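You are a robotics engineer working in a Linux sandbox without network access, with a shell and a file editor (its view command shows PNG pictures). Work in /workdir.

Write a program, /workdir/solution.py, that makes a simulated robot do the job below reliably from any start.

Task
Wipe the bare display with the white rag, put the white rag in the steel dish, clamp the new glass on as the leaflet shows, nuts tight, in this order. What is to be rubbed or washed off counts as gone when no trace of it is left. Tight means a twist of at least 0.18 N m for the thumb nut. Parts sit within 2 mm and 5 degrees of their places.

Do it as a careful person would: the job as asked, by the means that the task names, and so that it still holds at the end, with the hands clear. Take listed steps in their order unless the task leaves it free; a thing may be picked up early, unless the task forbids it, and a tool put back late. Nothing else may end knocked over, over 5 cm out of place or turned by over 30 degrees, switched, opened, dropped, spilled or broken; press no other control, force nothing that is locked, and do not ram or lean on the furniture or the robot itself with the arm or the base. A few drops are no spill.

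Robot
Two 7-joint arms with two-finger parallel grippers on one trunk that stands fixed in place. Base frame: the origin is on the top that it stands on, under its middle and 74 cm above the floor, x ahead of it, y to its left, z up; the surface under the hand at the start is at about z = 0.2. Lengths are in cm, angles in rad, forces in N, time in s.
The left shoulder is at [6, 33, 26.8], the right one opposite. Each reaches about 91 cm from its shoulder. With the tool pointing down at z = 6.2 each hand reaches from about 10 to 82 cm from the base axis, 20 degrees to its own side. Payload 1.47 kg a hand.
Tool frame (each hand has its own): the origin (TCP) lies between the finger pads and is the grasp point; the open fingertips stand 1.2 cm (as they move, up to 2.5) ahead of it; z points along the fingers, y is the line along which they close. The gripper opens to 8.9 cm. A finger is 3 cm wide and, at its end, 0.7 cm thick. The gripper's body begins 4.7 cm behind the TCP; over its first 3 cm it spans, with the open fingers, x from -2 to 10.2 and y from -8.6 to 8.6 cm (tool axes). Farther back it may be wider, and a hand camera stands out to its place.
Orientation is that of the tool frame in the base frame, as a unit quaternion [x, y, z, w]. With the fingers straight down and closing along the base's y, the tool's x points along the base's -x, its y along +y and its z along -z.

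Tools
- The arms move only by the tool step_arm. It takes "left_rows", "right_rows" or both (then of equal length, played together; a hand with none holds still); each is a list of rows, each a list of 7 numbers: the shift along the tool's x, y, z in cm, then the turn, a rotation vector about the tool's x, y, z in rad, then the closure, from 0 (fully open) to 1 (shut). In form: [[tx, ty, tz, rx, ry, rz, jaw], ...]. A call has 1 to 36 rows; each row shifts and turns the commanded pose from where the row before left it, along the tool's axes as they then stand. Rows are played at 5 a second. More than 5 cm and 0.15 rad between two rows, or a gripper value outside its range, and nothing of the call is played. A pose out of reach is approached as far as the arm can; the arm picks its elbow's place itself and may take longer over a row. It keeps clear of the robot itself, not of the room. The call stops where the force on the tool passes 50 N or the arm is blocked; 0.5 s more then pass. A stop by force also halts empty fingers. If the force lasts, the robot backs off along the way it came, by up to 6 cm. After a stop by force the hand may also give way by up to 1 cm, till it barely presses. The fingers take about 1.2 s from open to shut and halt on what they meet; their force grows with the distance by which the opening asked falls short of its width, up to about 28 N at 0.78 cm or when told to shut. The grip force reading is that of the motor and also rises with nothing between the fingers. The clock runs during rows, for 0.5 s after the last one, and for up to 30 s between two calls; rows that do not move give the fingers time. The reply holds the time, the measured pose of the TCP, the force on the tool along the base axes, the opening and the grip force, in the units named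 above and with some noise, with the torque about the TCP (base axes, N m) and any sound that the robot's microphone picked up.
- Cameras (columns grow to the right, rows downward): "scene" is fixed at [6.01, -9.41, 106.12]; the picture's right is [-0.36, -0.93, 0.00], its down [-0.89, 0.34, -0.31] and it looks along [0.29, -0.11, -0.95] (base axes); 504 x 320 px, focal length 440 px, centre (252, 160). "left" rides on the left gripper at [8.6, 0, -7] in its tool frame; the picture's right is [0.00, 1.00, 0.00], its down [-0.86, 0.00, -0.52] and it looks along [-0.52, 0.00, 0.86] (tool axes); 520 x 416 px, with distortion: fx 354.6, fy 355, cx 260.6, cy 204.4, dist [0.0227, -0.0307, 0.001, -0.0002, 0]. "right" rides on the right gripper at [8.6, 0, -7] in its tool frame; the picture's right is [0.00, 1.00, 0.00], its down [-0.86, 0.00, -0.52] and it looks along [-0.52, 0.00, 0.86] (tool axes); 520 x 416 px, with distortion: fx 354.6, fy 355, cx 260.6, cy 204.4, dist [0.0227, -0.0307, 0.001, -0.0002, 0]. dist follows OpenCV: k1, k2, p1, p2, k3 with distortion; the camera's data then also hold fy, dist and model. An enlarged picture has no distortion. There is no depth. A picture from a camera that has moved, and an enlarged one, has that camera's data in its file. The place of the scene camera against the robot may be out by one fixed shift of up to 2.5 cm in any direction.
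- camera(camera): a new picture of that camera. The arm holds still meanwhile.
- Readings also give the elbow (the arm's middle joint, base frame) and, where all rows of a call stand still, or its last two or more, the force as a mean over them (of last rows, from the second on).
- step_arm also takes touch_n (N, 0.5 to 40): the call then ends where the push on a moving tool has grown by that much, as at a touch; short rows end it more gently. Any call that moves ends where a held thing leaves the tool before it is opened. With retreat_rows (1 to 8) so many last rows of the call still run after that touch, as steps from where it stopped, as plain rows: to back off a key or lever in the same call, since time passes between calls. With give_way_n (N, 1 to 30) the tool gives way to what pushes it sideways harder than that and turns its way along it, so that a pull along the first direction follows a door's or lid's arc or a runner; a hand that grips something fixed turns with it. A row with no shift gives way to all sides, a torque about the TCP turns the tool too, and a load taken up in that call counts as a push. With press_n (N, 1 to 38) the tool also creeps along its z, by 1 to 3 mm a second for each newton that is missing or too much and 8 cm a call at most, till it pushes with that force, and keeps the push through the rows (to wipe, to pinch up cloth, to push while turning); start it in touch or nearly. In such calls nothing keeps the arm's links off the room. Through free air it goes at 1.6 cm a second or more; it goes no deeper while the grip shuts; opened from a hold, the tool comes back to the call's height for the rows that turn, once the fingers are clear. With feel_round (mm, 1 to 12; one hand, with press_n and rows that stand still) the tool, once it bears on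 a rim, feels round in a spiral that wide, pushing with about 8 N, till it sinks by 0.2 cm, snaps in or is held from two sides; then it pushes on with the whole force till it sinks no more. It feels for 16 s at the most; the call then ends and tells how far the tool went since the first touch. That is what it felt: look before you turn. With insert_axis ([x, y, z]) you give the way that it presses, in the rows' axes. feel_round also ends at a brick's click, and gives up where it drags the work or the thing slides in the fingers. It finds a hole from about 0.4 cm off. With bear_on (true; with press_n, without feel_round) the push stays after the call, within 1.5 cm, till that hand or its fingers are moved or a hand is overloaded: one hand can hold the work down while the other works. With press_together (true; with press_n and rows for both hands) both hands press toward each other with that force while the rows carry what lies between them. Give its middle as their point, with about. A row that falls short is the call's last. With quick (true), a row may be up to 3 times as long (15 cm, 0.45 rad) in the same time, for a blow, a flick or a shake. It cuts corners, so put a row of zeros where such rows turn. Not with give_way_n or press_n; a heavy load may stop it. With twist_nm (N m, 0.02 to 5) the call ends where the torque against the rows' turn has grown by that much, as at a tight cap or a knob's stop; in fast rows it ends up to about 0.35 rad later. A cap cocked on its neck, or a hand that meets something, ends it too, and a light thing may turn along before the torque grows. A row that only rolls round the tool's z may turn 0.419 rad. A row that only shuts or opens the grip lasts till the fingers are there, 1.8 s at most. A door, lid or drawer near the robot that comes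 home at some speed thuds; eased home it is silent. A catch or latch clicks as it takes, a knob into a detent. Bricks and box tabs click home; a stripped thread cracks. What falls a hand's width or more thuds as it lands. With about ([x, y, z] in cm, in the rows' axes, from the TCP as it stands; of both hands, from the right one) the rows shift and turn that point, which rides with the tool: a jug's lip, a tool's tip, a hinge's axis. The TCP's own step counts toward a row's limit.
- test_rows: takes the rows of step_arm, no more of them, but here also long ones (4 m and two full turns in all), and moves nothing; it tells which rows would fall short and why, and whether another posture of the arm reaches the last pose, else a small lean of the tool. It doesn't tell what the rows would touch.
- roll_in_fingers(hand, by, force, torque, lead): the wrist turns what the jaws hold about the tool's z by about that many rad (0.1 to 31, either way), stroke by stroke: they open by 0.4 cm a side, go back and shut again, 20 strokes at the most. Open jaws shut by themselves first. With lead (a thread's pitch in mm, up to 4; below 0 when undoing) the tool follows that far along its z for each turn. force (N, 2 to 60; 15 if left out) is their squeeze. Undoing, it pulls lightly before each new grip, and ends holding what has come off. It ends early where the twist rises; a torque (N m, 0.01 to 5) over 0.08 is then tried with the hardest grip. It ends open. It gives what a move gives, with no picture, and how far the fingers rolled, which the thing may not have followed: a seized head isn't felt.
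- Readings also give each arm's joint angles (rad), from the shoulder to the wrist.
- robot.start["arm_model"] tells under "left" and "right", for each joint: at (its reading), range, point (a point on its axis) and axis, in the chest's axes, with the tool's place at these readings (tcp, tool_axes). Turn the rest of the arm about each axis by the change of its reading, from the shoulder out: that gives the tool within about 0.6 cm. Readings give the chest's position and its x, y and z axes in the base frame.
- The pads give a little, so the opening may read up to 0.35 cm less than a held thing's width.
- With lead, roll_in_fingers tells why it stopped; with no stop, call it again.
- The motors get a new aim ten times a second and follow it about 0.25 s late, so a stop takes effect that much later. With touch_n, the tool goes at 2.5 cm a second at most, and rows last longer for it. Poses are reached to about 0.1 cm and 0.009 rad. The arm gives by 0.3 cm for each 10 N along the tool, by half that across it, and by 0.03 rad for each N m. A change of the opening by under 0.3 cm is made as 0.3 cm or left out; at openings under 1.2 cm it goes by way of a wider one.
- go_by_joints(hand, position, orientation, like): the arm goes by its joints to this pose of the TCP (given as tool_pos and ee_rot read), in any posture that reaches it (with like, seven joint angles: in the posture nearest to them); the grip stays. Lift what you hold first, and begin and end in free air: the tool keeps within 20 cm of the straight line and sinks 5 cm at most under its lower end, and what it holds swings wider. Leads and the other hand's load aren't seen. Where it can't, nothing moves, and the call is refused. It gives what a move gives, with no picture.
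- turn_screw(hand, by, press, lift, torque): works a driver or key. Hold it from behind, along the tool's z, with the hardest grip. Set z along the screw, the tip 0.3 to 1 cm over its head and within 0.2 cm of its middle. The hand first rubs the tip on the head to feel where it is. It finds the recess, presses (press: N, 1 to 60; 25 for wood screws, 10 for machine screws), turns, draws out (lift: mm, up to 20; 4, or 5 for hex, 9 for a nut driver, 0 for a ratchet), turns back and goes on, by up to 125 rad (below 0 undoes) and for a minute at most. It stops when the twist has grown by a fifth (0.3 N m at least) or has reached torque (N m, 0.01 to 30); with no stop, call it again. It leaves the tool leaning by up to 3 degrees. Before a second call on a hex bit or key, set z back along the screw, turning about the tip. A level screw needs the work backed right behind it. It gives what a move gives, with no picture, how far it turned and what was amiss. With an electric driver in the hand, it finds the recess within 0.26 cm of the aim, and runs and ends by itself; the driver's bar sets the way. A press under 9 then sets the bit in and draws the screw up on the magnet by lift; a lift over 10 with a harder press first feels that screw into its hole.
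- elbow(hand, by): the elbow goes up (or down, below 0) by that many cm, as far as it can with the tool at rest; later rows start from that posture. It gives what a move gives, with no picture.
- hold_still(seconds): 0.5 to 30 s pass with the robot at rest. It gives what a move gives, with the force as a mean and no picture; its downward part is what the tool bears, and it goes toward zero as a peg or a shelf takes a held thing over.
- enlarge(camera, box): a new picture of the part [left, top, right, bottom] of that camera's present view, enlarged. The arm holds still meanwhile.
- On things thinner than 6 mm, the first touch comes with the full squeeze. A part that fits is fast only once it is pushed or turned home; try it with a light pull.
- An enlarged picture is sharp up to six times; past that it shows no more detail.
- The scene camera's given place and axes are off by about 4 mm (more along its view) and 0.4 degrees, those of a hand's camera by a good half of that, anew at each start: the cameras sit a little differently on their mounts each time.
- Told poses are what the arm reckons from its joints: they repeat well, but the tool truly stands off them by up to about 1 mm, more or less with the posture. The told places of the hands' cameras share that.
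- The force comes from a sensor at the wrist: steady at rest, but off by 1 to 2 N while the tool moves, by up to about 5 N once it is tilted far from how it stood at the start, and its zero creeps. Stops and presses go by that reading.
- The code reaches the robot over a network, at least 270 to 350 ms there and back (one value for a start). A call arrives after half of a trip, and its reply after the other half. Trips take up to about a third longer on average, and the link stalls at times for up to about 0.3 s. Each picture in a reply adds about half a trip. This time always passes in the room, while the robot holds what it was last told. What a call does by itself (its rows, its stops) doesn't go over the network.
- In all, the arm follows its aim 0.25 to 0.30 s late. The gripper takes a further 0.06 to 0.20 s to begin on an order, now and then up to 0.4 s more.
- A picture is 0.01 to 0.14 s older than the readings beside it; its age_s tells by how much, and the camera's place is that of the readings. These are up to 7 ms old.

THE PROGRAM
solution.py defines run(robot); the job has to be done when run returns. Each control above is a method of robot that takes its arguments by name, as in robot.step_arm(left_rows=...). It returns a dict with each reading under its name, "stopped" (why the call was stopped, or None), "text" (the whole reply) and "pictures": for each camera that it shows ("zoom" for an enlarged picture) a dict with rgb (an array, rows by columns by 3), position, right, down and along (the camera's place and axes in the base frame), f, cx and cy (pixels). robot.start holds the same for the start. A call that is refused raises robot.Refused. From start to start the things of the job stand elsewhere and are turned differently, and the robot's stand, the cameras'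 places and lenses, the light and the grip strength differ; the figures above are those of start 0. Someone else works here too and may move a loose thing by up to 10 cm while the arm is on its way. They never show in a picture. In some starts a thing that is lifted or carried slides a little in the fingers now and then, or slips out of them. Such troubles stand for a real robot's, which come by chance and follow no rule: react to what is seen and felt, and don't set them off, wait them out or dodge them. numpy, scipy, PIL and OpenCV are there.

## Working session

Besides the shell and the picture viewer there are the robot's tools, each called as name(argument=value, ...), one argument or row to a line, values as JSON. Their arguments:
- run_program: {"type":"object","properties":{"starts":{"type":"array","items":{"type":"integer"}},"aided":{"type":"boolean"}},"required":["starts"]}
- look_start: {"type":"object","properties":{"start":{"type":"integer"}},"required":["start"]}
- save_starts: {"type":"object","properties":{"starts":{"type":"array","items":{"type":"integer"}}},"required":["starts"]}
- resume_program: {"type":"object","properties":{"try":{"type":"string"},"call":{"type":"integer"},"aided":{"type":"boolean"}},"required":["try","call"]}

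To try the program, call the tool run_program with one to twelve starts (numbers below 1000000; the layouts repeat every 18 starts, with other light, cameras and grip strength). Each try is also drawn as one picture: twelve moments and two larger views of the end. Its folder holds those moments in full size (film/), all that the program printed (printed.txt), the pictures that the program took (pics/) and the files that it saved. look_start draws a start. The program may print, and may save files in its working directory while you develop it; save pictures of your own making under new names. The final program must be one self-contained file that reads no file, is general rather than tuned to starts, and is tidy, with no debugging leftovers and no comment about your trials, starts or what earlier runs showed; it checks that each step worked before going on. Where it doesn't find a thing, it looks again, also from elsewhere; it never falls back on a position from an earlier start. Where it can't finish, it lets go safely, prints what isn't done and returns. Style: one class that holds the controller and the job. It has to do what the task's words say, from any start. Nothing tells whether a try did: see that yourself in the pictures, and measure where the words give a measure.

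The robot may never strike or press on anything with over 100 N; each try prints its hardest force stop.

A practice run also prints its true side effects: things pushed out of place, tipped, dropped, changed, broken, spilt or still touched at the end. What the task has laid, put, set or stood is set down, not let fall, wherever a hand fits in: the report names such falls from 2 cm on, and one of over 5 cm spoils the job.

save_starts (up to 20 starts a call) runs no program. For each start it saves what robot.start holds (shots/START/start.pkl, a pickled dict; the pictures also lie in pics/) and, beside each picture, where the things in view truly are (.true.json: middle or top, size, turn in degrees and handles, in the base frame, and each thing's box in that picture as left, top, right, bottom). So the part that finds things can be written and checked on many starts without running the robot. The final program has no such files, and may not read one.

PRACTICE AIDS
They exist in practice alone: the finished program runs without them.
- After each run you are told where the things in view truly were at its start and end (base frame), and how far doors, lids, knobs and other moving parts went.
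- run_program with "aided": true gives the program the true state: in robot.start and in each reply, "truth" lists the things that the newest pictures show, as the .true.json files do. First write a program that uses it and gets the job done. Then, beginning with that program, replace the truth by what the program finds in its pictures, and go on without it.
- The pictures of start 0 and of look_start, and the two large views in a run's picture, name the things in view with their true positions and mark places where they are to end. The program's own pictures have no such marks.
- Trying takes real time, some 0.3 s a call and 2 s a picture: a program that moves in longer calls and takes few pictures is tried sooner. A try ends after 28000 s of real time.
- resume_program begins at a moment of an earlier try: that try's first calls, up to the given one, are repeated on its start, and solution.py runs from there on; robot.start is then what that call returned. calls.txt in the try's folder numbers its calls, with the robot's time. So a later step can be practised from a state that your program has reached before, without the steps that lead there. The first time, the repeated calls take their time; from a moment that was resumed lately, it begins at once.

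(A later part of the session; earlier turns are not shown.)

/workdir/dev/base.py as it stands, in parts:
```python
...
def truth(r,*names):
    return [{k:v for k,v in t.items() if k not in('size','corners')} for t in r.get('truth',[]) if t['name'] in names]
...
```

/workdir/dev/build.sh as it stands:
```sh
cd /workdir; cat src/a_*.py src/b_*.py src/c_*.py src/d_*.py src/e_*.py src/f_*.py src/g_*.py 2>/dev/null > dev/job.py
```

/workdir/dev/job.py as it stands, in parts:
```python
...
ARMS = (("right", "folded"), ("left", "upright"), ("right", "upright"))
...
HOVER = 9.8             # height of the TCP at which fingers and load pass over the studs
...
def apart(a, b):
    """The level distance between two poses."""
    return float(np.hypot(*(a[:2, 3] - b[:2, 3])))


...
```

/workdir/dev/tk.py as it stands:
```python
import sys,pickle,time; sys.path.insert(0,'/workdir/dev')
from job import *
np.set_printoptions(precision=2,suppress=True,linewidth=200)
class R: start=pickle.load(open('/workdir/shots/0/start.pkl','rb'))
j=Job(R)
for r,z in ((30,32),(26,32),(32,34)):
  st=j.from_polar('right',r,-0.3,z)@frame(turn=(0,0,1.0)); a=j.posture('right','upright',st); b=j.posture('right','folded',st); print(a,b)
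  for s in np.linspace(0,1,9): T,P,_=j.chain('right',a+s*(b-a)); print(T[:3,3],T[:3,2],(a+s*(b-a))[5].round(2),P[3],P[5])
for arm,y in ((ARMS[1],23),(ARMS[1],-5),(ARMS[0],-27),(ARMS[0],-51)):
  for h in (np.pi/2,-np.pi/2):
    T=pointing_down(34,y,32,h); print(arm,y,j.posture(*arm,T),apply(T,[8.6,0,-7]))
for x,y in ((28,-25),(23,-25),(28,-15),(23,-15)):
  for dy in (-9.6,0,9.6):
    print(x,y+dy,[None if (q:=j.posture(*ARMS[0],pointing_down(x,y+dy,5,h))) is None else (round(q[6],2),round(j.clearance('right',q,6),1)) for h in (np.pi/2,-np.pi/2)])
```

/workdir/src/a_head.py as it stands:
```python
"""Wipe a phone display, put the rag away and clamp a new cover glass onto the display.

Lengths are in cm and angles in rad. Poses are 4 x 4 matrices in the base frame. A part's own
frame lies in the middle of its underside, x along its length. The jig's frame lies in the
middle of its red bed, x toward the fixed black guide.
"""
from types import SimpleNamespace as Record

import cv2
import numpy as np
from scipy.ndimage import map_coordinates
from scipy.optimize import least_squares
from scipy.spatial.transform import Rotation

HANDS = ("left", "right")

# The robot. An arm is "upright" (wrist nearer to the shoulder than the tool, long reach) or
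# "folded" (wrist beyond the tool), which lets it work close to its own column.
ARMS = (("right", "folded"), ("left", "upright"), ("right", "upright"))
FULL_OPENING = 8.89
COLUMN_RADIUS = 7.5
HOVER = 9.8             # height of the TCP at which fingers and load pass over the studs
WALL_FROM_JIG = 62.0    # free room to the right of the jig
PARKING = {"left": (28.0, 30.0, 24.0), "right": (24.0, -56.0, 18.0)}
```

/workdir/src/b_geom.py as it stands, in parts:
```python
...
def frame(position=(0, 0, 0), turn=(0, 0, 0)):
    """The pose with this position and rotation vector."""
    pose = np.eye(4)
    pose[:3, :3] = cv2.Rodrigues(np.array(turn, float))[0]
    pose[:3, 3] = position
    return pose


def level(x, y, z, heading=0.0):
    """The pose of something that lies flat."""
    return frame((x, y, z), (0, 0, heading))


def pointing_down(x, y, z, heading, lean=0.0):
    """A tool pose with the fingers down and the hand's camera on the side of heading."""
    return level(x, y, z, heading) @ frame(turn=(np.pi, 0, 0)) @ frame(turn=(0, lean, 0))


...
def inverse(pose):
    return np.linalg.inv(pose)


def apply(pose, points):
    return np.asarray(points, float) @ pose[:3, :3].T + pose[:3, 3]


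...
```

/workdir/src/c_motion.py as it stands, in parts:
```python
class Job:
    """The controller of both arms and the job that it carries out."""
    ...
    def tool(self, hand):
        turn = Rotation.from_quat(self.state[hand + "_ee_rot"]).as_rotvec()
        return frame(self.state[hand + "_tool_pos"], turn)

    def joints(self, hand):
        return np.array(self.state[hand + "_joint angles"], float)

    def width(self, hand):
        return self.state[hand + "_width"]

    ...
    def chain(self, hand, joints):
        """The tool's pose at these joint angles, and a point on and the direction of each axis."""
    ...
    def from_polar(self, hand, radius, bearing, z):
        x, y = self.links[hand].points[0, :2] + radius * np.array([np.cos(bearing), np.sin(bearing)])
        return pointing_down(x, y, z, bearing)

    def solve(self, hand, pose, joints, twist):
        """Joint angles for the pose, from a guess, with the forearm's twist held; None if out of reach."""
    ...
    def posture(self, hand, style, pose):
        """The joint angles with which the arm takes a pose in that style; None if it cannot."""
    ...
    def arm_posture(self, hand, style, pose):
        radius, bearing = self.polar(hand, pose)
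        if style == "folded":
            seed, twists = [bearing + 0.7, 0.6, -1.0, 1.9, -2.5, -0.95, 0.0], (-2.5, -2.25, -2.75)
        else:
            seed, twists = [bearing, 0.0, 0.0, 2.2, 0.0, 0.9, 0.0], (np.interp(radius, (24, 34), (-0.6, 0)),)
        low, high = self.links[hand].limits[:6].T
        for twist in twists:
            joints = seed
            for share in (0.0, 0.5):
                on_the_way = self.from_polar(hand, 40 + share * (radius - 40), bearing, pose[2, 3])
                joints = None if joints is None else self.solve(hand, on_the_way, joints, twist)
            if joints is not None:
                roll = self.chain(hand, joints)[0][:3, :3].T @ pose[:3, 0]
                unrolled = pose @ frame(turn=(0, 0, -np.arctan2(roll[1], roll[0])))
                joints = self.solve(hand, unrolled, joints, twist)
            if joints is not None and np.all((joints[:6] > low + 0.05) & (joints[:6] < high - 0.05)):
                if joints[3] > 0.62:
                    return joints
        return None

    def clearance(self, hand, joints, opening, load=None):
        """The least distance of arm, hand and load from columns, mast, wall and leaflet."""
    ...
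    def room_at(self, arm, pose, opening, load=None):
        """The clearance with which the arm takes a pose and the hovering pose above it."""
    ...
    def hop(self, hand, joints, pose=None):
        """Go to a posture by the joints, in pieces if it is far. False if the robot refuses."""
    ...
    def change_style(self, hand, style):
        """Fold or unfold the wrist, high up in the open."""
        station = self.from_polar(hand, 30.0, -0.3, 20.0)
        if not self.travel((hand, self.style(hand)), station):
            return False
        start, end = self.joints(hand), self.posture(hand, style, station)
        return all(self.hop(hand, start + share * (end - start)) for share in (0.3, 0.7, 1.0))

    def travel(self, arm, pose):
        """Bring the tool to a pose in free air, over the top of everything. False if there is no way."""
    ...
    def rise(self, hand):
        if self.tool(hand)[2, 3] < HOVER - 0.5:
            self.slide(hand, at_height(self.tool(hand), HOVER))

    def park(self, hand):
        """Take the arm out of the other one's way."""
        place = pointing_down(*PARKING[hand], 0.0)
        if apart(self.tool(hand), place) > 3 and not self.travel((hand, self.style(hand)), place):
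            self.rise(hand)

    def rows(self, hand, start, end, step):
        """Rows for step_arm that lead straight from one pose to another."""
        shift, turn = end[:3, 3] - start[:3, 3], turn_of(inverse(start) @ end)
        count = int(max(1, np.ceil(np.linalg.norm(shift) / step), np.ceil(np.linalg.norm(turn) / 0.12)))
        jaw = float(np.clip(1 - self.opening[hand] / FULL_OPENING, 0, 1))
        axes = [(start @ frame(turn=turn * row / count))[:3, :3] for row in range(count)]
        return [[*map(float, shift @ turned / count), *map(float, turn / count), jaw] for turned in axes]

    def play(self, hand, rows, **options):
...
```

```bash
cd /workdir; python3 - <<'E'
s=open('src/c_motion.py').read()
s=s.replace('''        if style == "folded":
            seed, twists = [bearing + 0.7, 0.6,''','''        swing = bearing * np.sign(self.links[hand].axes[0, 2])
        if style == "folded":
            seed, twists = [swing + 0.7, 0.6,''').replace("seed, twists = [bearing, 0.0, 0.0","seed, twists = [swing, 0.0, 0.0")
open('src/c_motion.py','w').write(s)
E
sh dev/build.sh; sed -i 's/frame(turn=(0,0,1.0))/frame(turn=(0,0,-1.0))/' dev/tk.py; python3 dev/tk.py | sed 's/np.float64//g'
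```

```text
[ 0.25 -0.68 -0.39  2.32 -0.24  1.47 -0.74] [ 1.04  0.74 -2.05  1.95 -2.5  -1.58  1.31]
[ 34.65 -41.87  31.98] [-0.  0. -1.] 1.47 [ -7.68 -38.47  52.68] [ 27.06 -41.6   56.67]
[ 44.2  -51.18  30.9 ] [ 0.2  -0.23 -0.95] 1.09 [ -2.66 -39.24  54.59] [ 31.86 -45.38  52.84]
[ 51.92 -57.88  31.35] [ 0.39 -0.44 -0.81] 0.71 [  2.32 -38.93  55.74] [ 35.38 -48.56  48.86]
[ 57.85 -60.12  32.33] [ 0.57 -0.51 -0.64] 0.33 [  6.99 -37.6   56.2 ] [ 37.57 -51.26  45.64]
[ 61.14 -57.87  32.06] [ 0.73 -0.42 -0.53] -0.06 [ 11.11 -35.32  56.03] [ 38.65 -53.45  43.95]
[ 60.32 -53.19  29.83] [ 0.78 -0.23 -0.58] -0.44 [ 14.5  -32.23  55.32] [ 39.   -54.85  44.31]
[ 54.63 -48.75  27.24] [ 0.66 -0.05 -0.75] -0.82 [ 17.01 -28.5   54.09] [ 38.96 -54.93  46.82]
[ 45.18 -45.55  27.34] [ 0.37  0.02 -0.93] -1.2 [ 18.55 -24.3   52.35] [ 38.65 -53.07  51.17]
[ 34.65 -41.87  32.  ] [ 0.  0. -1.] -1.58 [ 19.05 -19.85  50.09] [ 37.91 -48.73  56.68]
[ 0.69 -1.   -0.58  2.37 -0.48  1.67 -0.4 ] [ 1.51  0.51 -2.25  2.05 -2.75 -1.44  1.58]
[ 30.82 -40.68  32.  ] [ 0.  0. -1.] 1.67 [ -9.34 -49.47  46.3 ] [ 23.57 -42.95  56.68]
[ 42.99 -45.65  30.36] [ 0.23 -0.16 -0.96] 1.29 [ -4.47 -48.98  49.64] [ 30.17 -44.11  52.73]
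[ 52.67 -49.17  30.03] [ 0.46 -0.3  -0.84] 0.9 [  0.19 -47.33  52.25] [ 35.04 -45.15  48.46]
[ 59.34 -49.47  30.41] [ 0.66 -0.34 -0.67] 0.51 [  4.34 -44.62  54.16] [ 38.16 -46.41  44.88]
[ 62.11 -46.56  29.94] [ 0.79 -0.23 -0.57] 0.12 [  7.73 -41.03  55.41] [ 39.8  -47.92  42.88]
[ 60.08 -42.66  27.88] [ 0.8  -0.04 -0.6 ] -0.27 [ 10.17 -36.74  56.04] [ 40.29 -49.32  43.08]
[ 53.19 -40.47  25.74] [ 0.64  0.1  -0.76] -0.66 [ 11.53 -31.97  56.03] [ 39.84 -49.99  45.7 ]
[ 42.74 -40.63  26.49] [ 0.35  0.1  -0.93] -1.05 [ 11.74 -26.94  55.37] [ 38.45 -49.21  50.47]
[ 30.82 -40.68  32.  ] [ 0. -0. -1.] -1.44 [ 10.78 -21.93  54.02] [ 35.78 -46.44  56.68]
[ 0.01 -0.56 -0.23  2.21 -0.12  1.47 -0.87] [ 1.13  0.41 -1.84  1.77 -2.75 -1.49  1.68]
[ 36.56 -42.46  34.  ] [-0.  0. -1.] 1.47 [ -5.1  -34.32  54.4 ] [ 29.07 -41.17  58.68]
[ 45.41 -52.79  35.67] [ 0.23 -0.29 -0.93] 1.1 [ -1.62 -36.38  55.38] [ 32.4  -45.    56.58]
[ 53.41 -59.03  39.2 ] [ 0.45 -0.51 -0.73] 0.73 [  2.04 -37.43  55.97] [ 35.48 -47.98  54.16]
[ 60.23 -59.4   42.47] [ 0.67 -0.54 -0.51] 0.36 [  5.61 -37.46  56.23] [ 38.06 -50.18  51.98]
[ 64.52 -54.54  42.88] [ 0.85 -0.38 -0.37] -0.01 [  8.84 -36.54  56.22] [ 40.05 -51.63  50.6 ]
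[ 64.33 -47.66  39.39] [ 0.9  -0.12 -0.43] -0.38 [ 11.54 -34.77  55.99] [ 41.46 -52.29  50.43]
[ 58.64 -42.74  34.01] [ 0.75  0.09 -0.65] -0.75 [ 13.54 -32.28  55.59] [ 42.32 -52.02  51.74]
[ 48.48 -41.67  31.04] [ 0.43  0.12 -0.9 ] -1.12 [ 14.7  -29.24  55.02] [ 42.59 -50.58  54.55]
[ 36.56 -42.45  33.98] [-0.  0. -1.] -1.49 [ 14.94 -25.84  54.28] [ 42.06 -47.71  58.66]
('left', 'upright') 23 [ 0.92 -0.7  -0.41  2.32 -0.26  1.48  2.2 ] [34.  31.6 39. ]
('left', 'upright') 23 [ 0.92 -0.7  -0.41  2.32 -0.26  1.48 -0.94] [34.  14.4 39. ]
('left', 'upright') -5 [ 0.93 -0.03  0.    1.81 -0.    1.36  2.51] [34.   3.6 39. ]
('left', 'upright') -5 [ 0.93 -0.03  0.    1.81 -0.    1.36 -0.63] [ 34.  -13.6  39. ]
('right', 'folded') -27 [ 1.59  0.77 -2.11  2.   -2.5  -1.59  0.91] [ 34.  -18.4  39. ]
('right', 'folded') -27 [ 1.59  0.77 -2.11  2.   -2.5  -1.59 -2.23] [ 34.  -35.6  39. ]
('right', 'folded') -51 [ 0.66  0.68 -1.88  1.82 -2.5  -1.57  0.26] [ 34.  -42.4  39. ]
('right', 'folded') -51 [ 0.66  0.68 -1.88  1.82 -2.5  -1.57 -2.88] [ 34.  -59.6  39. ]
28 -34.6 [((0.72), 7.4), ((-2.43), 7.4)]
28 -25 [((1.15), 9.1), ((-1.99), 9.1)]
28 -15.4 [((1.53), 11.6), ((-1.61), 11.6)]
23 -34.6 [((0.62), 2.4), ((-2.52), 2.4)]
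23 -25 [((1.18), 4.8), ((-1.96), 4.8)]
23 -15.4 [((1.62), 10.5), ((-1.52), 7.8)]
28 -24.6 [((1.17), 9.3), ((-1.97), 9.3)]
28 -15 [((1.55), 11.4), ((-1.59), 11.4)]
28 -5.4 [((1.83), 8.0), ((-1.31), 8.0)]
23 -24.6 [((1.2), 5.0), ((-1.94), 5.0)]
23 -15 [((1.63), 10.4), ((-1.51), 8.0)]
23 -5.4 [((1.92), 7.1), ((-1.22), 7.1)]
```

```bash
cd /workdir; python3 - <<'E'
s=open('src/c_motion.py').read()
s=s.replace("station = self.from_polar(hand, 30.0, -0.3, 20.0)","station = self.from_polar(hand, 32.0, -0.25, 33.0) @ frame(turn=(0, 0, -1.3))")
open('src/c_motion.py','w').write(s)
s=open('src/b_geom.py').read()
s=s.replace("def pointing_down(x, y, z, heading, lean=0.0):","def pointing_down(x, y, z, heading):").replace(" @ frame(turn=(0, lean, 0))","")
open('src/b_geom.py','w').write(s)
E
cat > src/d_vision.py <<'E'

    # ------------------------------------------------------------------ pictures

    def look(self, hand, at=None, span=None):
        """A picture from the hand's camera; with a point, one enlarged round it to show span cm."""
        view = Record(hand=hand, tool=self.tool(hand), opening=self.width(hand))
        if at is None:
            picture = self.robot.camera(camera=hand)["pictures"][hand]
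        else:
            picture = self.robot.enlarge(camera=hand, box=self.box_round(hand, at, span))["pictures"]["zoom"]
        return self.make_view(view, picture)

    def make_view(self, view, picture):
        axes = np.transpose([picture["right"], picture["down"], picture["along"]])
        view.told = frame(picture["position"], Rotation.from_matrix(axes).as_rotvec())
        view.focal = np.array([picture["f"], picture.get("fy", picture["f"])])
        view.centre = np.array([picture["cx"], picture["cy"]]) - 0.5
        view.lens = np.array(picture.get("dist", np.zeros(5)), float)
        view.rgb = np.asarray(picture["rgb"], np.float32)
        view.camera = mounted(view, self.mount[view.hand])
        return view
E
cat >> src/b_geom.py <<'E'


def mounted(view, mount):
    """The camera's true pose, given how it sits off its told place on the tool."""
    return view.tool @ mount @ inverse(view.tool) @ view.told


def project(view, points, camera=None):
    """The pixels at which points of the base frame are seen."""
    seen = apply(inverse(view.camera if camera is None else camera), points)
    depth = np.maximum(seen[..., 2], 0.1)
    x, y = seen[..., 0] / depth, seen[..., 1] / depth
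    k1, k2, p1, p2, k3 = view.lens
    r = np.minimum(x * x + y * y, 1.2)
    scale = 1 + r * (k1 + r * (k2 + r * k3))
    bent = [x * scale + 2 * p1 * x * y + p2 * (r + 2 * x * x), y * scale + p1 * (r + 2 * y * y) + 2 * p2 * x * y]
    return np.stack(bent, -1) * view.focal + view.centre
E
cat > src/z_tmp.py <<'E'
LEAFLET = Record(width=42.0, height=26.7, slope=np.radians(63))
E
rm src/d_tmp.py; echo 'cd /workdir; cat src/*.py > dev/job.py' > dev/build.sh; sh dev/build.sh
cat > dev/harness.py <<'E'
import sys,pickle,time; sys.path.insert(0,'/workdir/dev')
from job import *
np.set_printoptions(precision=3,suppress=True,linewidth=200)
class Dev(Job):
    tag='v'; count=0; verbose=True
    def __init__(s,robot):
        s.truth={}; s.t0=time.time(); s.ncall=0
        super().__init__(robot); s.note(robot.start)
    def note(s,r):
        s.seen=r.get('truth') or []
        for t in s.seen:
            c=t.get('centre') or t.get('top'); s.truth[(t['name'],)+tuple(np.round(np.array(c[:2])/4))]=t
    def call(s,control,**a):
        s.ncall+=1
        try: r=super().call(control,**a)
        except s.robot.Refused as e:
            print('   REFUSED',control,str(e)[:150],{k:np.round(v,2).tolist() for k,v in a.items() if k in('position','like')}); raise
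        if control=='go_by_joints':
            d=np.abs(s.joints(a['hand'])-a['like']).max()
            if d>0.25: print('   posture off',d.round(2),np.array(a['like']),s.joints(a['hand']))
        if r['stopped'] and 'touch_n' not in a: print('   STOPPED',control,r['stopped'][:200])
        return r
    def make_view(s,view,picture):
        v=super().make_view(view,picture); s.count+=1
        d=dict(vars(v)); d['rgb']=picture['rgb']; d['tag']=s.tag; d['truth']=list(s.truth.values()); d['time']=s.state['time']
        d['load']=None if s.load[v.hand] is None else (s.load[v.hand].kind.name,s.load[v.hand].in_hand)
        pickle.dump(d,open(f'v{s.count:03d}_{s.tag}.pkl','wb'))
        return v
    def say(s,*a): print('[%6.1f|%5.0f]'%(s.state['time'],time.time()-s.t0),*a)
class Spy:
    def __init__(s,r): s.r=r; s.job=None
    def __getattr__(s,n):
        a=getattr(s.r,n)
        if n in('camera','enlarge'):
            def f(**k):
                r=a(**k); s.job.note(r); return r
            return f
        return a
def make(robot,cls=Dev):
    sp=Spy(robot); j=cls(sp); sp.job=j; return j
def load(f):
    d=pickle.load(open(f,'rb')); d['rgb']=d['rgb'].astype(np.float32); return Record(**d)
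E
cat > solution.py <<'E'
import sys; sys.path.insert(0,'/workdir/dev')
from harness import *
def run(robot):
    j=make(robot); RF,LU,RU=ARMS
    def shot(arm,T,tag):
        ok=j.travel(arm,T); j.tag=tag; j.say(tag,ok,T[:3,3])
        if ok: j.look(arm[0])
        return ok
    shot(LU,pointing_down(34,-5,32,np.pi/2),'survey') if j.tool('right')[1,3]<-45 else (j.travel(RU,pointing_down(34,-50,32,np.pi/2)),shot(LU,pointing_down(34,-5,32,np.pi/2),'survey'))
    shot(LU,pointing_down(34,23,32,np.pi/2),'survey')
    shot(RF,pointing_down(34,-51,32,np.pi/2),'survey')
    shot(RF,pointing_down(34,-27,32,np.pi/2),'survey')
    T=list(j.truth.values())
    get=lambda n:[t for t in T if t['name']==n]
    L=get('leaflet')[0]; a=np.radians(L['yaw']); j.leaflet=level(*L['centre'][:2],0,a)@frame((0,-9.65,0))
    rag=get('white rag')[0]['centre']; jig=level(rag[0]-10.9,rag[1]+6.4,0,np.pi/2); j.jig={'right':jig,'left':jig}
    def calib(arm):
        for h in (0,np.pi):
            for z,back in ((HOVER,0),(20,-1)):
                shot(arm,jig@pointing_down(back*np.cos(h),0,z,h),'jig')
    def hover(arms):
      for n,back in (('silicone pad',1),('pressure plate',4.5),('end guide',0),('nylon washer',0),('thumb nut',0),('white rag',0),('steel dish',1),('bare display',1),('cover glass',1)):
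        for t in get(n):
            if t.get('done'): continue
            if n in('bare display','cover glass') and arms[0]==RF: continue
            hs=np.radians(t.get('yaw',0))+np.array([0,np.pi] if n[:2] not in('ny','th','wh') else np.arange(6)*np.pi/3)
            c=[(min(j.room_at(arm,P,8.9),3)-0.3*abs(j.posture(*arm,P)[6]-j.joints(arm[0])[6]),arm,P) for arm in arms for h in hs for P in [pointing_down(*t['centre'][:2],HOVER,h)@frame((back,0,0))] if j.room_at(arm,P,8.9)>0]
            if c: _,arm,P=max(c,key=lambda x:x[0]); t['done']=shot(arm,P,n.split()[-1])
            else: j.say('no way',n,t['centre'])
    calib(RF); hover([RF]); j.park('right'); calib(LU); hover([LU]); j.park('left')
E
```

```text
(no output)
```

run_program(
  starts=[7,13],
  aided=true,
)

```text
start 7: the program ran to its end; ended at 90 s after 50 calls; force stops 0; side effects: none; picture: runs/017_start7/film.png
truly, at the start (base frame, cm): white rag middle [38.9, -21.4, 1.5], its own corners [[40.6, -18.7, 2.2], [41.4, -19.4, 1.6], [41.2, -19.4, 1.0], [39.9, -19.1, 0.5]], 31% lying open; bare display middle [29.6, 9.2, 1.5], turned 23.0 degrees; dish top [41.5, -9.8, 0.6], turned -90.0 degrees; end guide middle [23.1, -55.1, 0.8], turned -136.0 degrees; cover glass middle [25.2, 19.3, 1.4], turned 23.0 degrees; silicone pad middle [38.8, -32.7, 0.6], turned -115.0 degrees; pressure plate middle [19.7, -34.1, 0.6], turned -88.0 degrees; nylon washer middle [44.5, -44.9, 0.5], turned 93.0 degrees; nylon washer middle [31.8, -49.5, 0.5], turned -41.0 degrees; thumb nut middle [33.5, 0.3, 0.9], turned 75.0 degrees; thumb nut middle [42.0, 7.1, 0.9], turned 33.0 degrees; leaflet middle [65.3, -14.0, 13.5], turned -94.0 degrees; steel dish middle [41.5, -9.8, 1.3],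 turned -90.0 degrees; glass rest middle [27.2, 14.7, 0.8], turned -67.0 degrees
truly, at the end (base frame, cm): white rag middle [38.9, -21.4, 1.5], its own corners [[40.6, -18.7, 2.2], [41.4, -19.4, 1.6], [41.2, -19.4, 1.0], [39.9, -19.1, 0.5]], 31% lying open; bare display middle [29.6, 9.2, 1.5], turned 23.0 degrees; dish top [41.5, -9.8, 0.6], turned -90.0 degrees; end guide middle [23.1, -55.1, 0.8], turned -136.0 degrees; cover glass middle [25.2, 19.3, 1.4], turned 23.0 degrees; silicone pad middle [38.8, -32.7, 0.6], turned -115.0 degrees; pressure plate middle [19.7, -34.1, 0.6], turned -88.0 degrees; nylon washer middle [31.8, -49.5, 0.5], turned -41.0 degrees; thumb nut middle [33.5, 0.3, 0.9], turned 75.0 degrees; thumb nut middle [42.0, 7.1, 0.9], turned 33.0 degrees; glass rest middle [27.2, 14.7, 0.8], turned -67.0 degrees; stock carton middle [65.1, 36.4, 7.5], turned 3.0 degrees; stock carton middle [65.3, 36.7, 4.5], turned 0.0 degrees; stock carton middle [65.5, 37.0, 1.5], turned -2.0 degrees
   posture off 0.28 [ 0.935 -0.026 -0.     1.807  0.     1.361  2.507] [ 0.658 -0.028  0.272  1.808  0.007  1.358  2.501]
[   6.5|    7] survey True [34. -5. 32.]
[   9.8|   11] survey True [34. 23. 32.]
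[  24.2|   28] survey True [ 34. -51.  32.]
[  27.1|   32] survey True [ 34. -27.  32.]
[  29.7|   35] jig True [ 28.  -15.    9.8]
[  31.9|   38] jig True [ 28. -16.  20.]
[  36.9|   44] jig True [ 28.  -15.    9.8]
[  39.0|   47] jig True [ 28. -14.  20.]
[  42.2|   52] pad True [ 38.377 -33.606   9.8  ]
[  42.2|   53] no way pressure plate [19.7, -34.1, 0.6]
[  44.8|   56] guide True [ 23.1 -55.1   9.8]
[  47.2|   59] washer True [ 44.5 -44.9   9.8]
[  49.6|   63] washer True [ 31.8 -49.5   9.8]
[  52.4|   67] nut True [33.5  0.3  9.8]
[  55.1|   72] nut True [42.   7.1  9.8]
[  58.1|   76] rag True [ 38.9 -21.4   9.8]
[  60.7|   80] dish True [ 41.5 -10.8   9.8]
[  69.0|   89] jig True [ 28.  -15.    9.8]
[  71.9|   93] jig True [ 28. -16.  20.]
[  77.2|   99] jig True [ 28.  -15.    9.8]
[  79.2|  102] jig True [ 28. -14.  20.]
[  79.2|  103] no way pressure plate [19.7, -34.1, 0.6]
[  82.7|  106] display True [28.679  8.809  9.8  ]
[  85.1|  109] glass True [24.279 18.909  9.8  ]

start 13: the program ran to its end; ended at 95 s after 54 calls; force stops 0; side effects: none; picture: runs/017_start13/film.png
truly, at the start (base frame, cm): white rag middle [33.9, -26.4, 1.5], its own corners [[35.5, -23.7, 2.2], [36.4, -24.4, 1.6], [36.2, -24.4, 1.0], [34.9, -24.1, 0.5]], 31% lying open; bare display middle [17.8, 0.0, 1.5], turned 12.0 degrees; dish top [36.5, -14.8, 0.6], turned -90.0 degrees; end guide middle [36.7, -34.2, 0.8], turned 88.0 degrees; cover glass middle [15.5, 10.7, 1.4], turned 12.0 degrees; silicone pad middle [37.4, -56.5, 0.6], turned 94.0 degrees; pressure plate middle [17.2, -48.2, 0.6], turned -100.0 degrees; nylon washer middle [26.2, -54.5, 0.5], turned -86.0 degrees; nylon washer middle [31.4, -45.3, 0.5], turned -173.0 degrees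; thumb nut middle [34.7, 22.3, 0.9], turned -3.0 degrees; thumb nut middle [14.7, -17.3, 0.9], turned -105.0 degrees; steel dish middle [36.5, -14.8, 1.3], turned -90.0 degrees; glass rest middle [16.5, 5.8, 0.8], turned -78.0 degrees
truly, at the end (base frame, cm): white rag middle [33.9, -26.4, 1.5], its own corners [[35.5, -23.7, 2.2], [36.4, -24.4, 1.6], [36.2, -24.4, 1.0], [34.9, -24.1, 0.5]], 31% lying open; bare display middle [17.8, 0.0, 1.5], turned 12.0 degrees; dish top [36.5, -14.8, 0.6], turned -90.0 degrees; end guide middle [36.7, -34.2, 0.8], turned 88.0 degrees; cover glass middle [15.5, 10.7, 1.4], turned 12.0 degrees; silicone pad middle [37.4, -56.5, 0.6], turned 94.0 degrees; pressure plate middle [17.2, -48.2, 0.6], turned -100.0 degrees; nylon washer middle [26.2, -54.5, 0.5], turned -86.0 degrees; nylon washer middle [31.4, -45.3, 0.5], turned -173.0 degrees; thumb nut middle [14.7, -17.3, 0.9], turned -105.0 degrees; glass rest middle [16.5, 5.8, 0.8], turned -78.0 degrees; leaflet middle [55.9, -32.8, 13.5], turned -92.0 degrees
[   6.2|    6] survey True [34. -5. 32.]
[   8.7|   10] survey True [34. 23. 32.]
[  23.5|   27] survey True [ 34. -51.  32.]
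[  26.4|   31] survey True [ 34. -27.  32.]
[  28.8|   35] jig True [ 23.  -20.    9.8]
[  31.0|   38] jig True [ 23. -21.  20.]
[  35.9|   44] jig True [ 23.  -20.    9.8]
[  38.0|   48] jig True [ 23. -19.  20.]
[  43.4|   55] pad True [ 37.47  -57.498   9.8  ]
[  48.3|   61] plate True [ 17.981 -43.768   9.8  ]
[  51.7|   66] guide True [ 36.7 -34.2   9.8]
[  55.0|   70] washer True [ 26.2 -54.5   9.8]
[  57.1|   74] washer True [ 31.4 -45.3   9.8]
[  57.1|   75] no way thumb nut [34.7, 22.3, 0.9]
[  62.1|   80] nut True [ 14.7 -17.3   9.8]
[  67.3|   86] rag True [ 33.9 -26.4   9.8]
[  70.2|   90] dish True [ 36.5 -13.8   9.8]
[  76.1|   97] jig True [ 23.  -20.    9.8]
   REFUSED go_by_joints it found no way there; nothing moved {'position': [23.0, -21.0, 20.0], 'like': [1.27, 0.34, 0.0, 1.68, 0.0, 1.12, 2.84]}
[  76.1|   99] jig False [ 23. -21.  20.]
[  81.7|  103] jig True [ 23.  -20.    9.8]
   REFUSED go_by_joints it found no way there; nothing moved {'position': [23.0, -19.0, 20.0], 'like': [1.25, 0.28, 0.0, 1.77, 0.0, 1.09, -0.32]}
[  81.7|  105] jig False [ 23. -19.  20.]
[  85.5|  107] nut True [34.7 22.3  9.8]
[  90.4|  113] display True [18.778  0.208  9.8  ]
[  92.7|  116] glass True [16.478 10.908  9.8  ]
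```

```bash
cd /workdir; for d in $(ls -d runs/* | tail -2); do echo $d; cat $d/printed.txt | cut -c1-200; done
```

```text
runs/017_start13
[   6.2|    6] survey True [34. -5. 32.]
[   8.7|   10] survey True [34. 23. 32.]
[  23.5|   27] survey True [ 34. -51.  32.]
[  26.4|   31] survey True [ 34. -27.  32.]
[  28.8|   35] jig True [ 23.  -20.    9.8]
[  31.0|   38] jig True [ 23. -21.  20.]
[  35.9|   44] jig True [ 23.  -20.    9.8]
[  38.0|   48] jig True [ 23. -19.  20.]
[  43.4|   55] pad True [ 37.47  -57.498   9.8  ]
[  48.3|   61] plate True [ 17.981 -43.768   9.8  ]
[  51.7|   66] guide True [ 36.7 -34.2   9.8]
[  55.0|   70] washer True [ 26.2 -54.5   9.8]
[  57.1|   74] washer True [ 31.4 -45.3   9.8]
[  57.1|   75] no way thumb nut [34.7, 22.3, 0.9]
[  62.1|   80] nut True [ 14.7 -17.3   9.8]
[  67.3|   86] rag True [ 33.9 -26.4   9.8]
[  70.2|   90] dish True [ 36.5 -13.8   9.8]
[  76.1|   97] jig True [ 23.  -20.    9.8]
   REFUSED go_by_joints it found no way there; nothing moved {'position': [23.0, -21.0, 20.0], 'like': [1.27, 0.34, 0.0, 1.68, 0.0, 1.12, 2.84]}
[  76.1|   99] jig False [ 23. -21.  20.]
[  81.7|  103] jig True [ 23.  -20.    9.8]
   REFUSED go_by_joints it found no way there; nothing moved {'position': [23.0, -19.0, 20.0], 'like': [1.25, 0.28, 0.0, 1.77, 0.0, 1.09, -0.32]}
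[  81.7|  105] jig False [ 23. -19.  20.]
[  85.5|  107] nut True [34.7 22.3  9.8]
[  90.4|  113] display True [18.778  0.208  9.8  ]
[  92.7|  116] glass True [16.478 10.908  9.8  ]
runs/017_start7
   posture off 0.28 [ 0.935 -0.026 -0.     1.807  0.     1.361  2.507] [ 0.658 -0.028  0.272  1.808  0.007  1.358  2.501]
[   6.5|    7] survey True [34. -5. 32.]
[   9.8|   11] survey True [34. 23. 32.]
[  24.2|   28] survey True [ 34. -51.  32.]
[  27.1|   32] survey True [ 34. -27.  32.]
[  29.7|   35] jig True [ 28.  -15.    9.8]
[  31.9|   38] jig True [ 28. -16.  20.]
[  36.9|   44] jig True [ 28.  -15.    9.8]
[  39.0|   47] jig True [ 28. -14.  20.]
[  42.2|   52] pad True [ 38.377 -33.606   9.8  ]
[  42.2|   53] no way pressure plate [19.7, -34.1, 0.6]
[  44.8|   56] guide True [ 23.1 -55.1   9.8]
[  47.2|   59] washer True [ 44.5 -44.9   9.8]
[  49.6|   63] washer True [ 31.8 -49.5   9.8]
[  52.4|   67] nut True [33.5  0.3  9.8]
[  55.1|   72] nut True [42.   7.1  9.8]
[  58.1|   76] rag True [ 38.9 -21.4   9.8]
[  60.7|   80] dish True [ 41.5 -10.8   9.8]
[  69.0|   89] jig True [ 28.  -15.    9.8]
[  71.9|   93] jig True [ 28. -16.  20.]
[  77.2|   99] jig True [ 28.  -15.    9.8]
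[  79.2|  102] jig True [ 28. -14.  20.]
[  79.2|  103] no way pressure plate [19.7, -34.1, 0.6]
[  82.7|  106] display True [28.679  8.809  9.8  ]
[  85.1|  109] glass True [24.279 18.909  9.8  ]
```

```bash
cd /workdir; cat > dev/show.py <<'E'
import sys,pickle,cv2,numpy as np
cols=int(sys.argv[1]); sc=float(sys.argv[2]); ims=[]
for f in sys.argv[3:]:
    d=pickle.load(open(f,'rb')); i=np.ascontiguousarray(d['rgb'][...,::-1]).astype(np.uint8); i=cv2.resize(i,None,fx=sc,fy=sc,interpolation=cv2.INTER_AREA if sc<1 else cv2.INTER_CUBIC)
    cv2.putText(i,f.replace('runs/','').replace('.pkl',''),(2,12),0,0.4,(0,255,255),1); ims.append(i)
while len(ims)%cols: ims.append(ims[0]*0)
cv2.imwrite('/workdir/dev/m.png',np.vstack([np.hstack(ims[i:i+cols]) for i in range(0,len(ims),cols)]))
E
python3 dev/show.py 4 0.95 runs/017_start7/v00[1-8]*.pkl runs/017_start13/v00[1-8]*.pkl
```

```text
(no output)
```

View /workdir/dev/m.png

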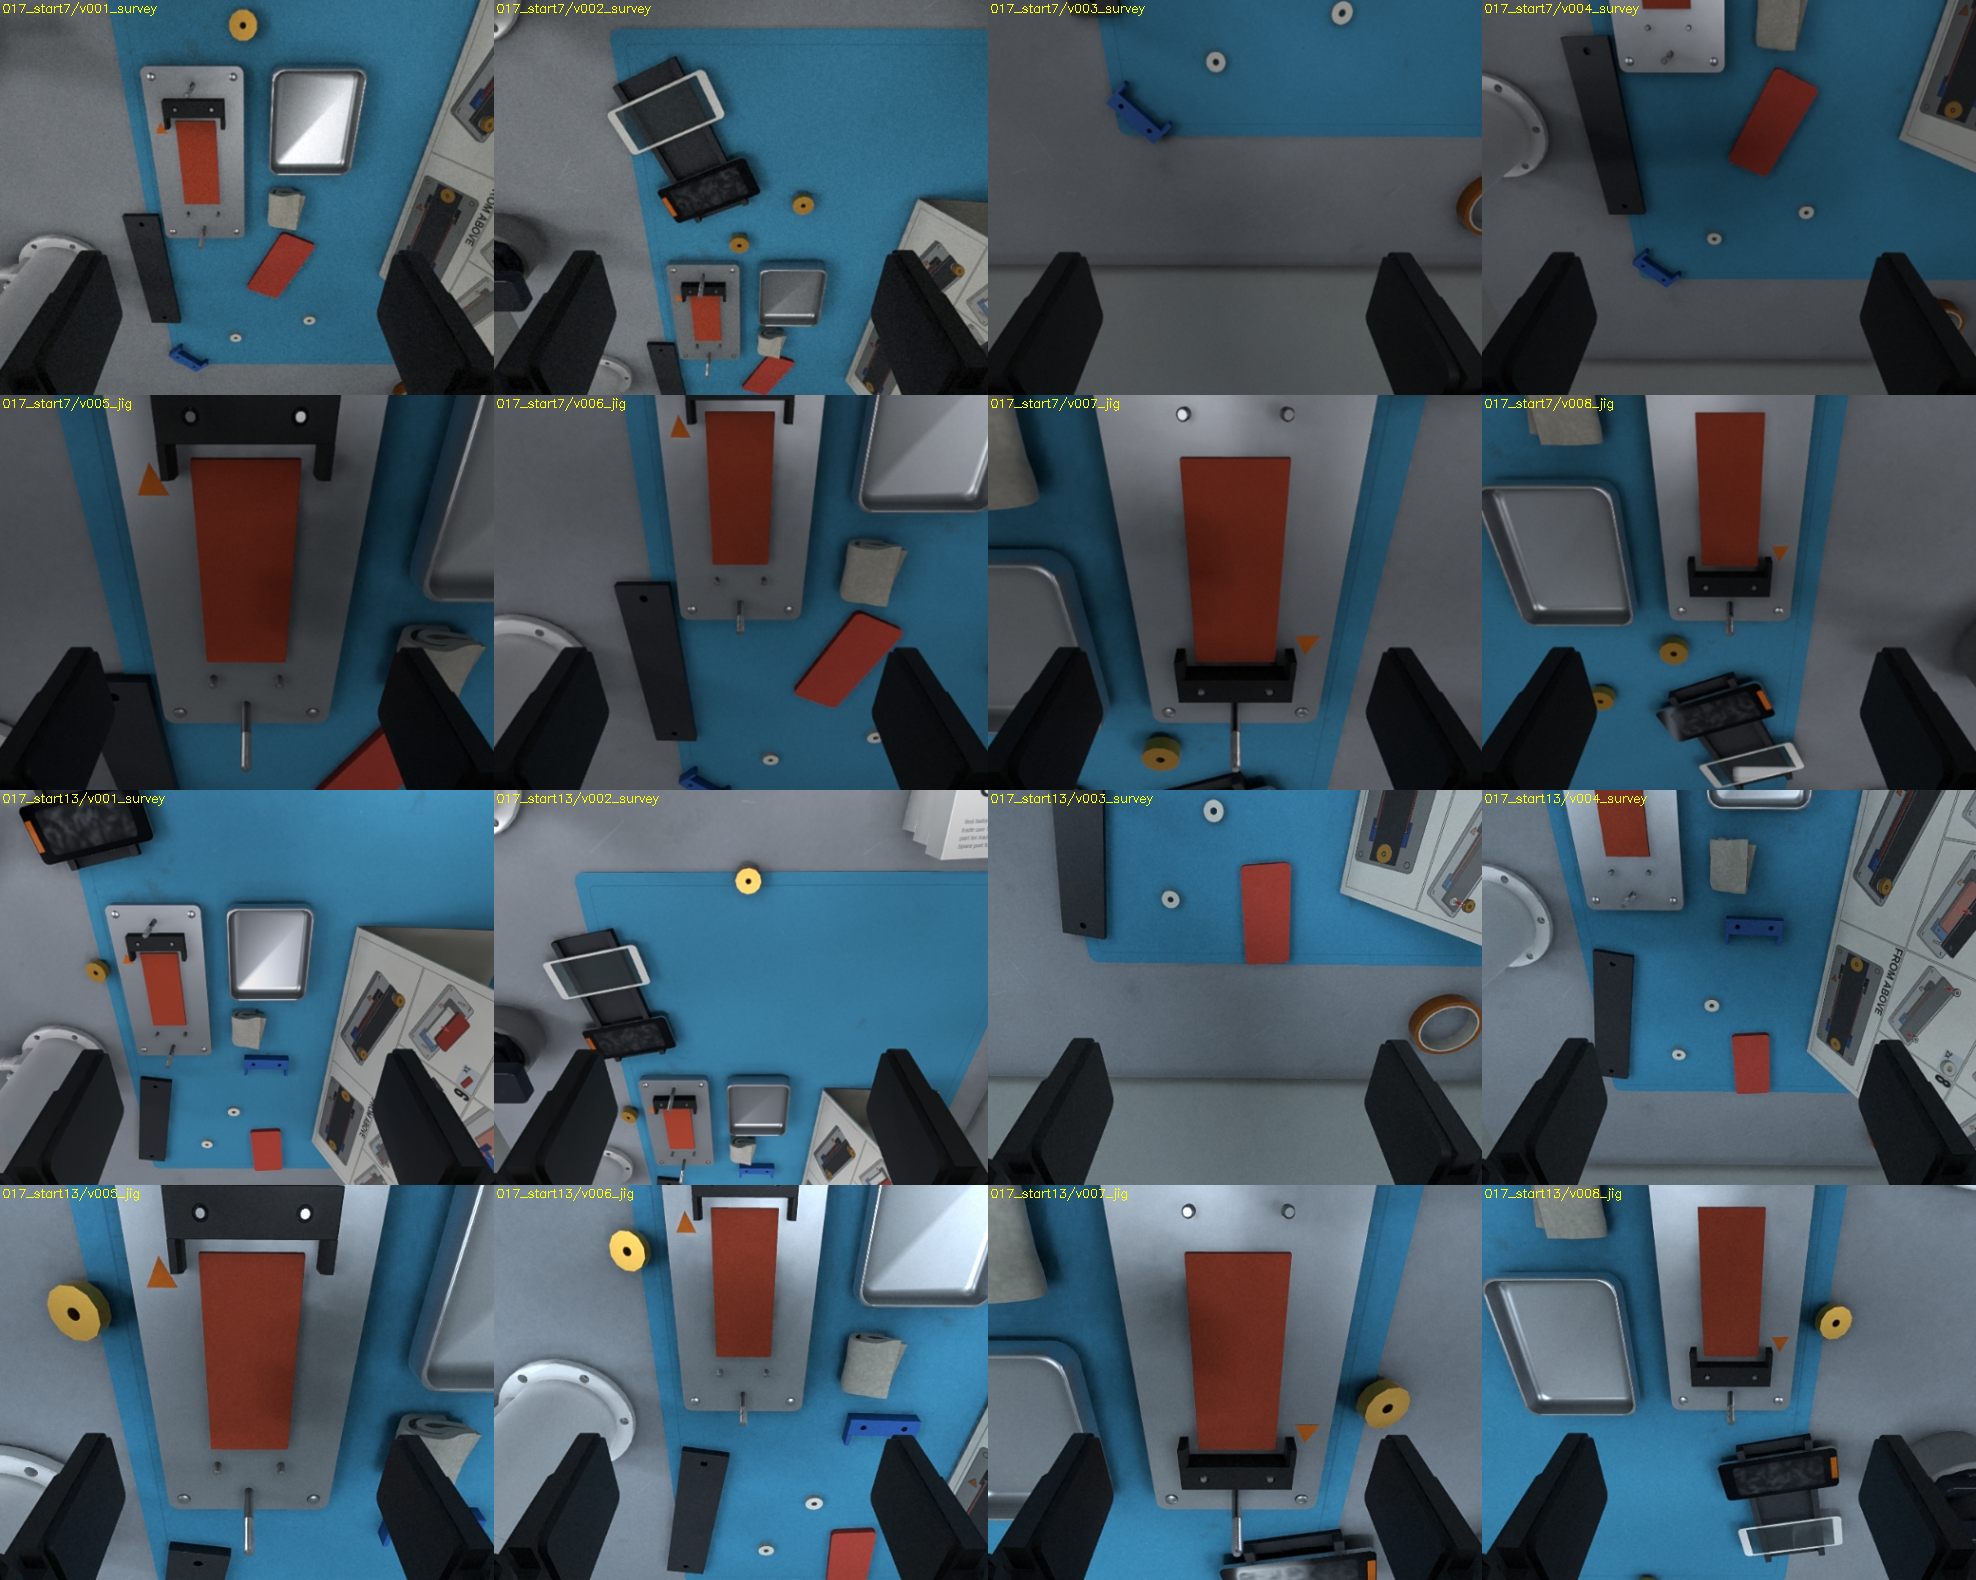

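```bash
cd /workdir; python3 - <<'E'
s=open('src/c_motion.py').read()
old=s[s.index("    def park(self, hand):"):s.index("    def rows(self")]
new='''    def park(self, hand):
        """Take the arm, and a folded arm's elbow too, out of the other one's way."""
        style = self.style(hand)
        place = pointing_down(*PARKING[hand, style], 0.0)
        if apart(self.tool(hand), place) < 2:
            return
        if not self.travel((hand, style), place):
            self.rise(hand)
        elif style == "folded":
            tucked = self.solve(hand, place, self.joints(hand), -2.85)
            if tucked is not None:
                self.hop(hand, tucked, place)

'''
s=s.replace(old,new); open('src/c_motion.py','w').write(s)
s=open('src/a_head.py').read()
s=s.replace('PARKING = {"left": (28.0, 30.0, 24.0), "right": (24.0, -56.0, 18.0)}','PARKING = {ARMS[0]: (14.0, -57.0, 11.0), ARMS[1]: (34.0, 26.0, 24.0), ARMS[2]: (30.0, -56.0, 24.0)}')
open('src/a_head.py','w').write(s)
s=open('dev/harness.py').read()
s=s.replace("def make(robot,cls=Dev):\n","def make(robot,cls=Dev):\n    sys.stdout=open('log.txt','w',buffering=1)\n")
open('dev/harness.py','w').write(s)
s=open('solution.py').read()
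s=s.replace("34,-51,32","35,-46,32").replace("34,-27,32","35,-22,32").replace("pointing_down(34,-5,32","pointing_down(34,0,32")
open('solution.py','w').write(s)
E
sh dev/build.sh; python3 - <<'E'
import sys,pickle; sys.path.insert(0,'/workdir/dev')
from job import *
np.set_printoptions(precision=2,suppress=True,linewidth=200)
class R: start=pickle.load(open('/workdir/shots/0/start.pkl','rb'))
j=Job(R)
for P in ((14,-57,11),(10,-55,11),(6,-55,11),(20,-60,11)):
    p=pointing_down(*P,0); q=j.posture('right','folded',p); q2=j.solve('right',p,q,-2.85); print(q,q2,j.chain('right',q2)[1][[3,5]].ravel(),j.clearance('right',q2,8.9))
E
```

```text
[ 0.26  0.48 -1.79  2.51 -2.5  -0.86  1.13] [ 0.41  0.2  -1.79  2.46 -2.85 -0.75  1.54] [ 12.39 -35.8   55.74  13.78 -64.59  35.68] 5.905941447626148
[ 0.28  0.52 -1.97  2.61 -2.5  -0.86  0.94] [ 0.65  0.24 -2.18  2.56 -2.85 -0.74  1.38] [ 11.77 -34.    55.99   8.56 -62.46  35.68] 6.360773187471606
[ 0.12  0.52 -2.    2.62 -2.5  -0.86  0.75] [ 0.51  0.25 -2.22  2.57 -2.85 -0.74  1.2 ] [ 11.55 -34.68  56.     3.23 -62.08  35.68] 5.844267388440338
[ 0.11  0.48 -1.48  2.31 -2.5  -0.89  1.35] [-0.13  0.23 -1.08  2.27 -2.85 -0.78  1.73] [ 14.4  -38.81  54.76  21.19 -67.5   35.68] 2.9958021112262827
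```

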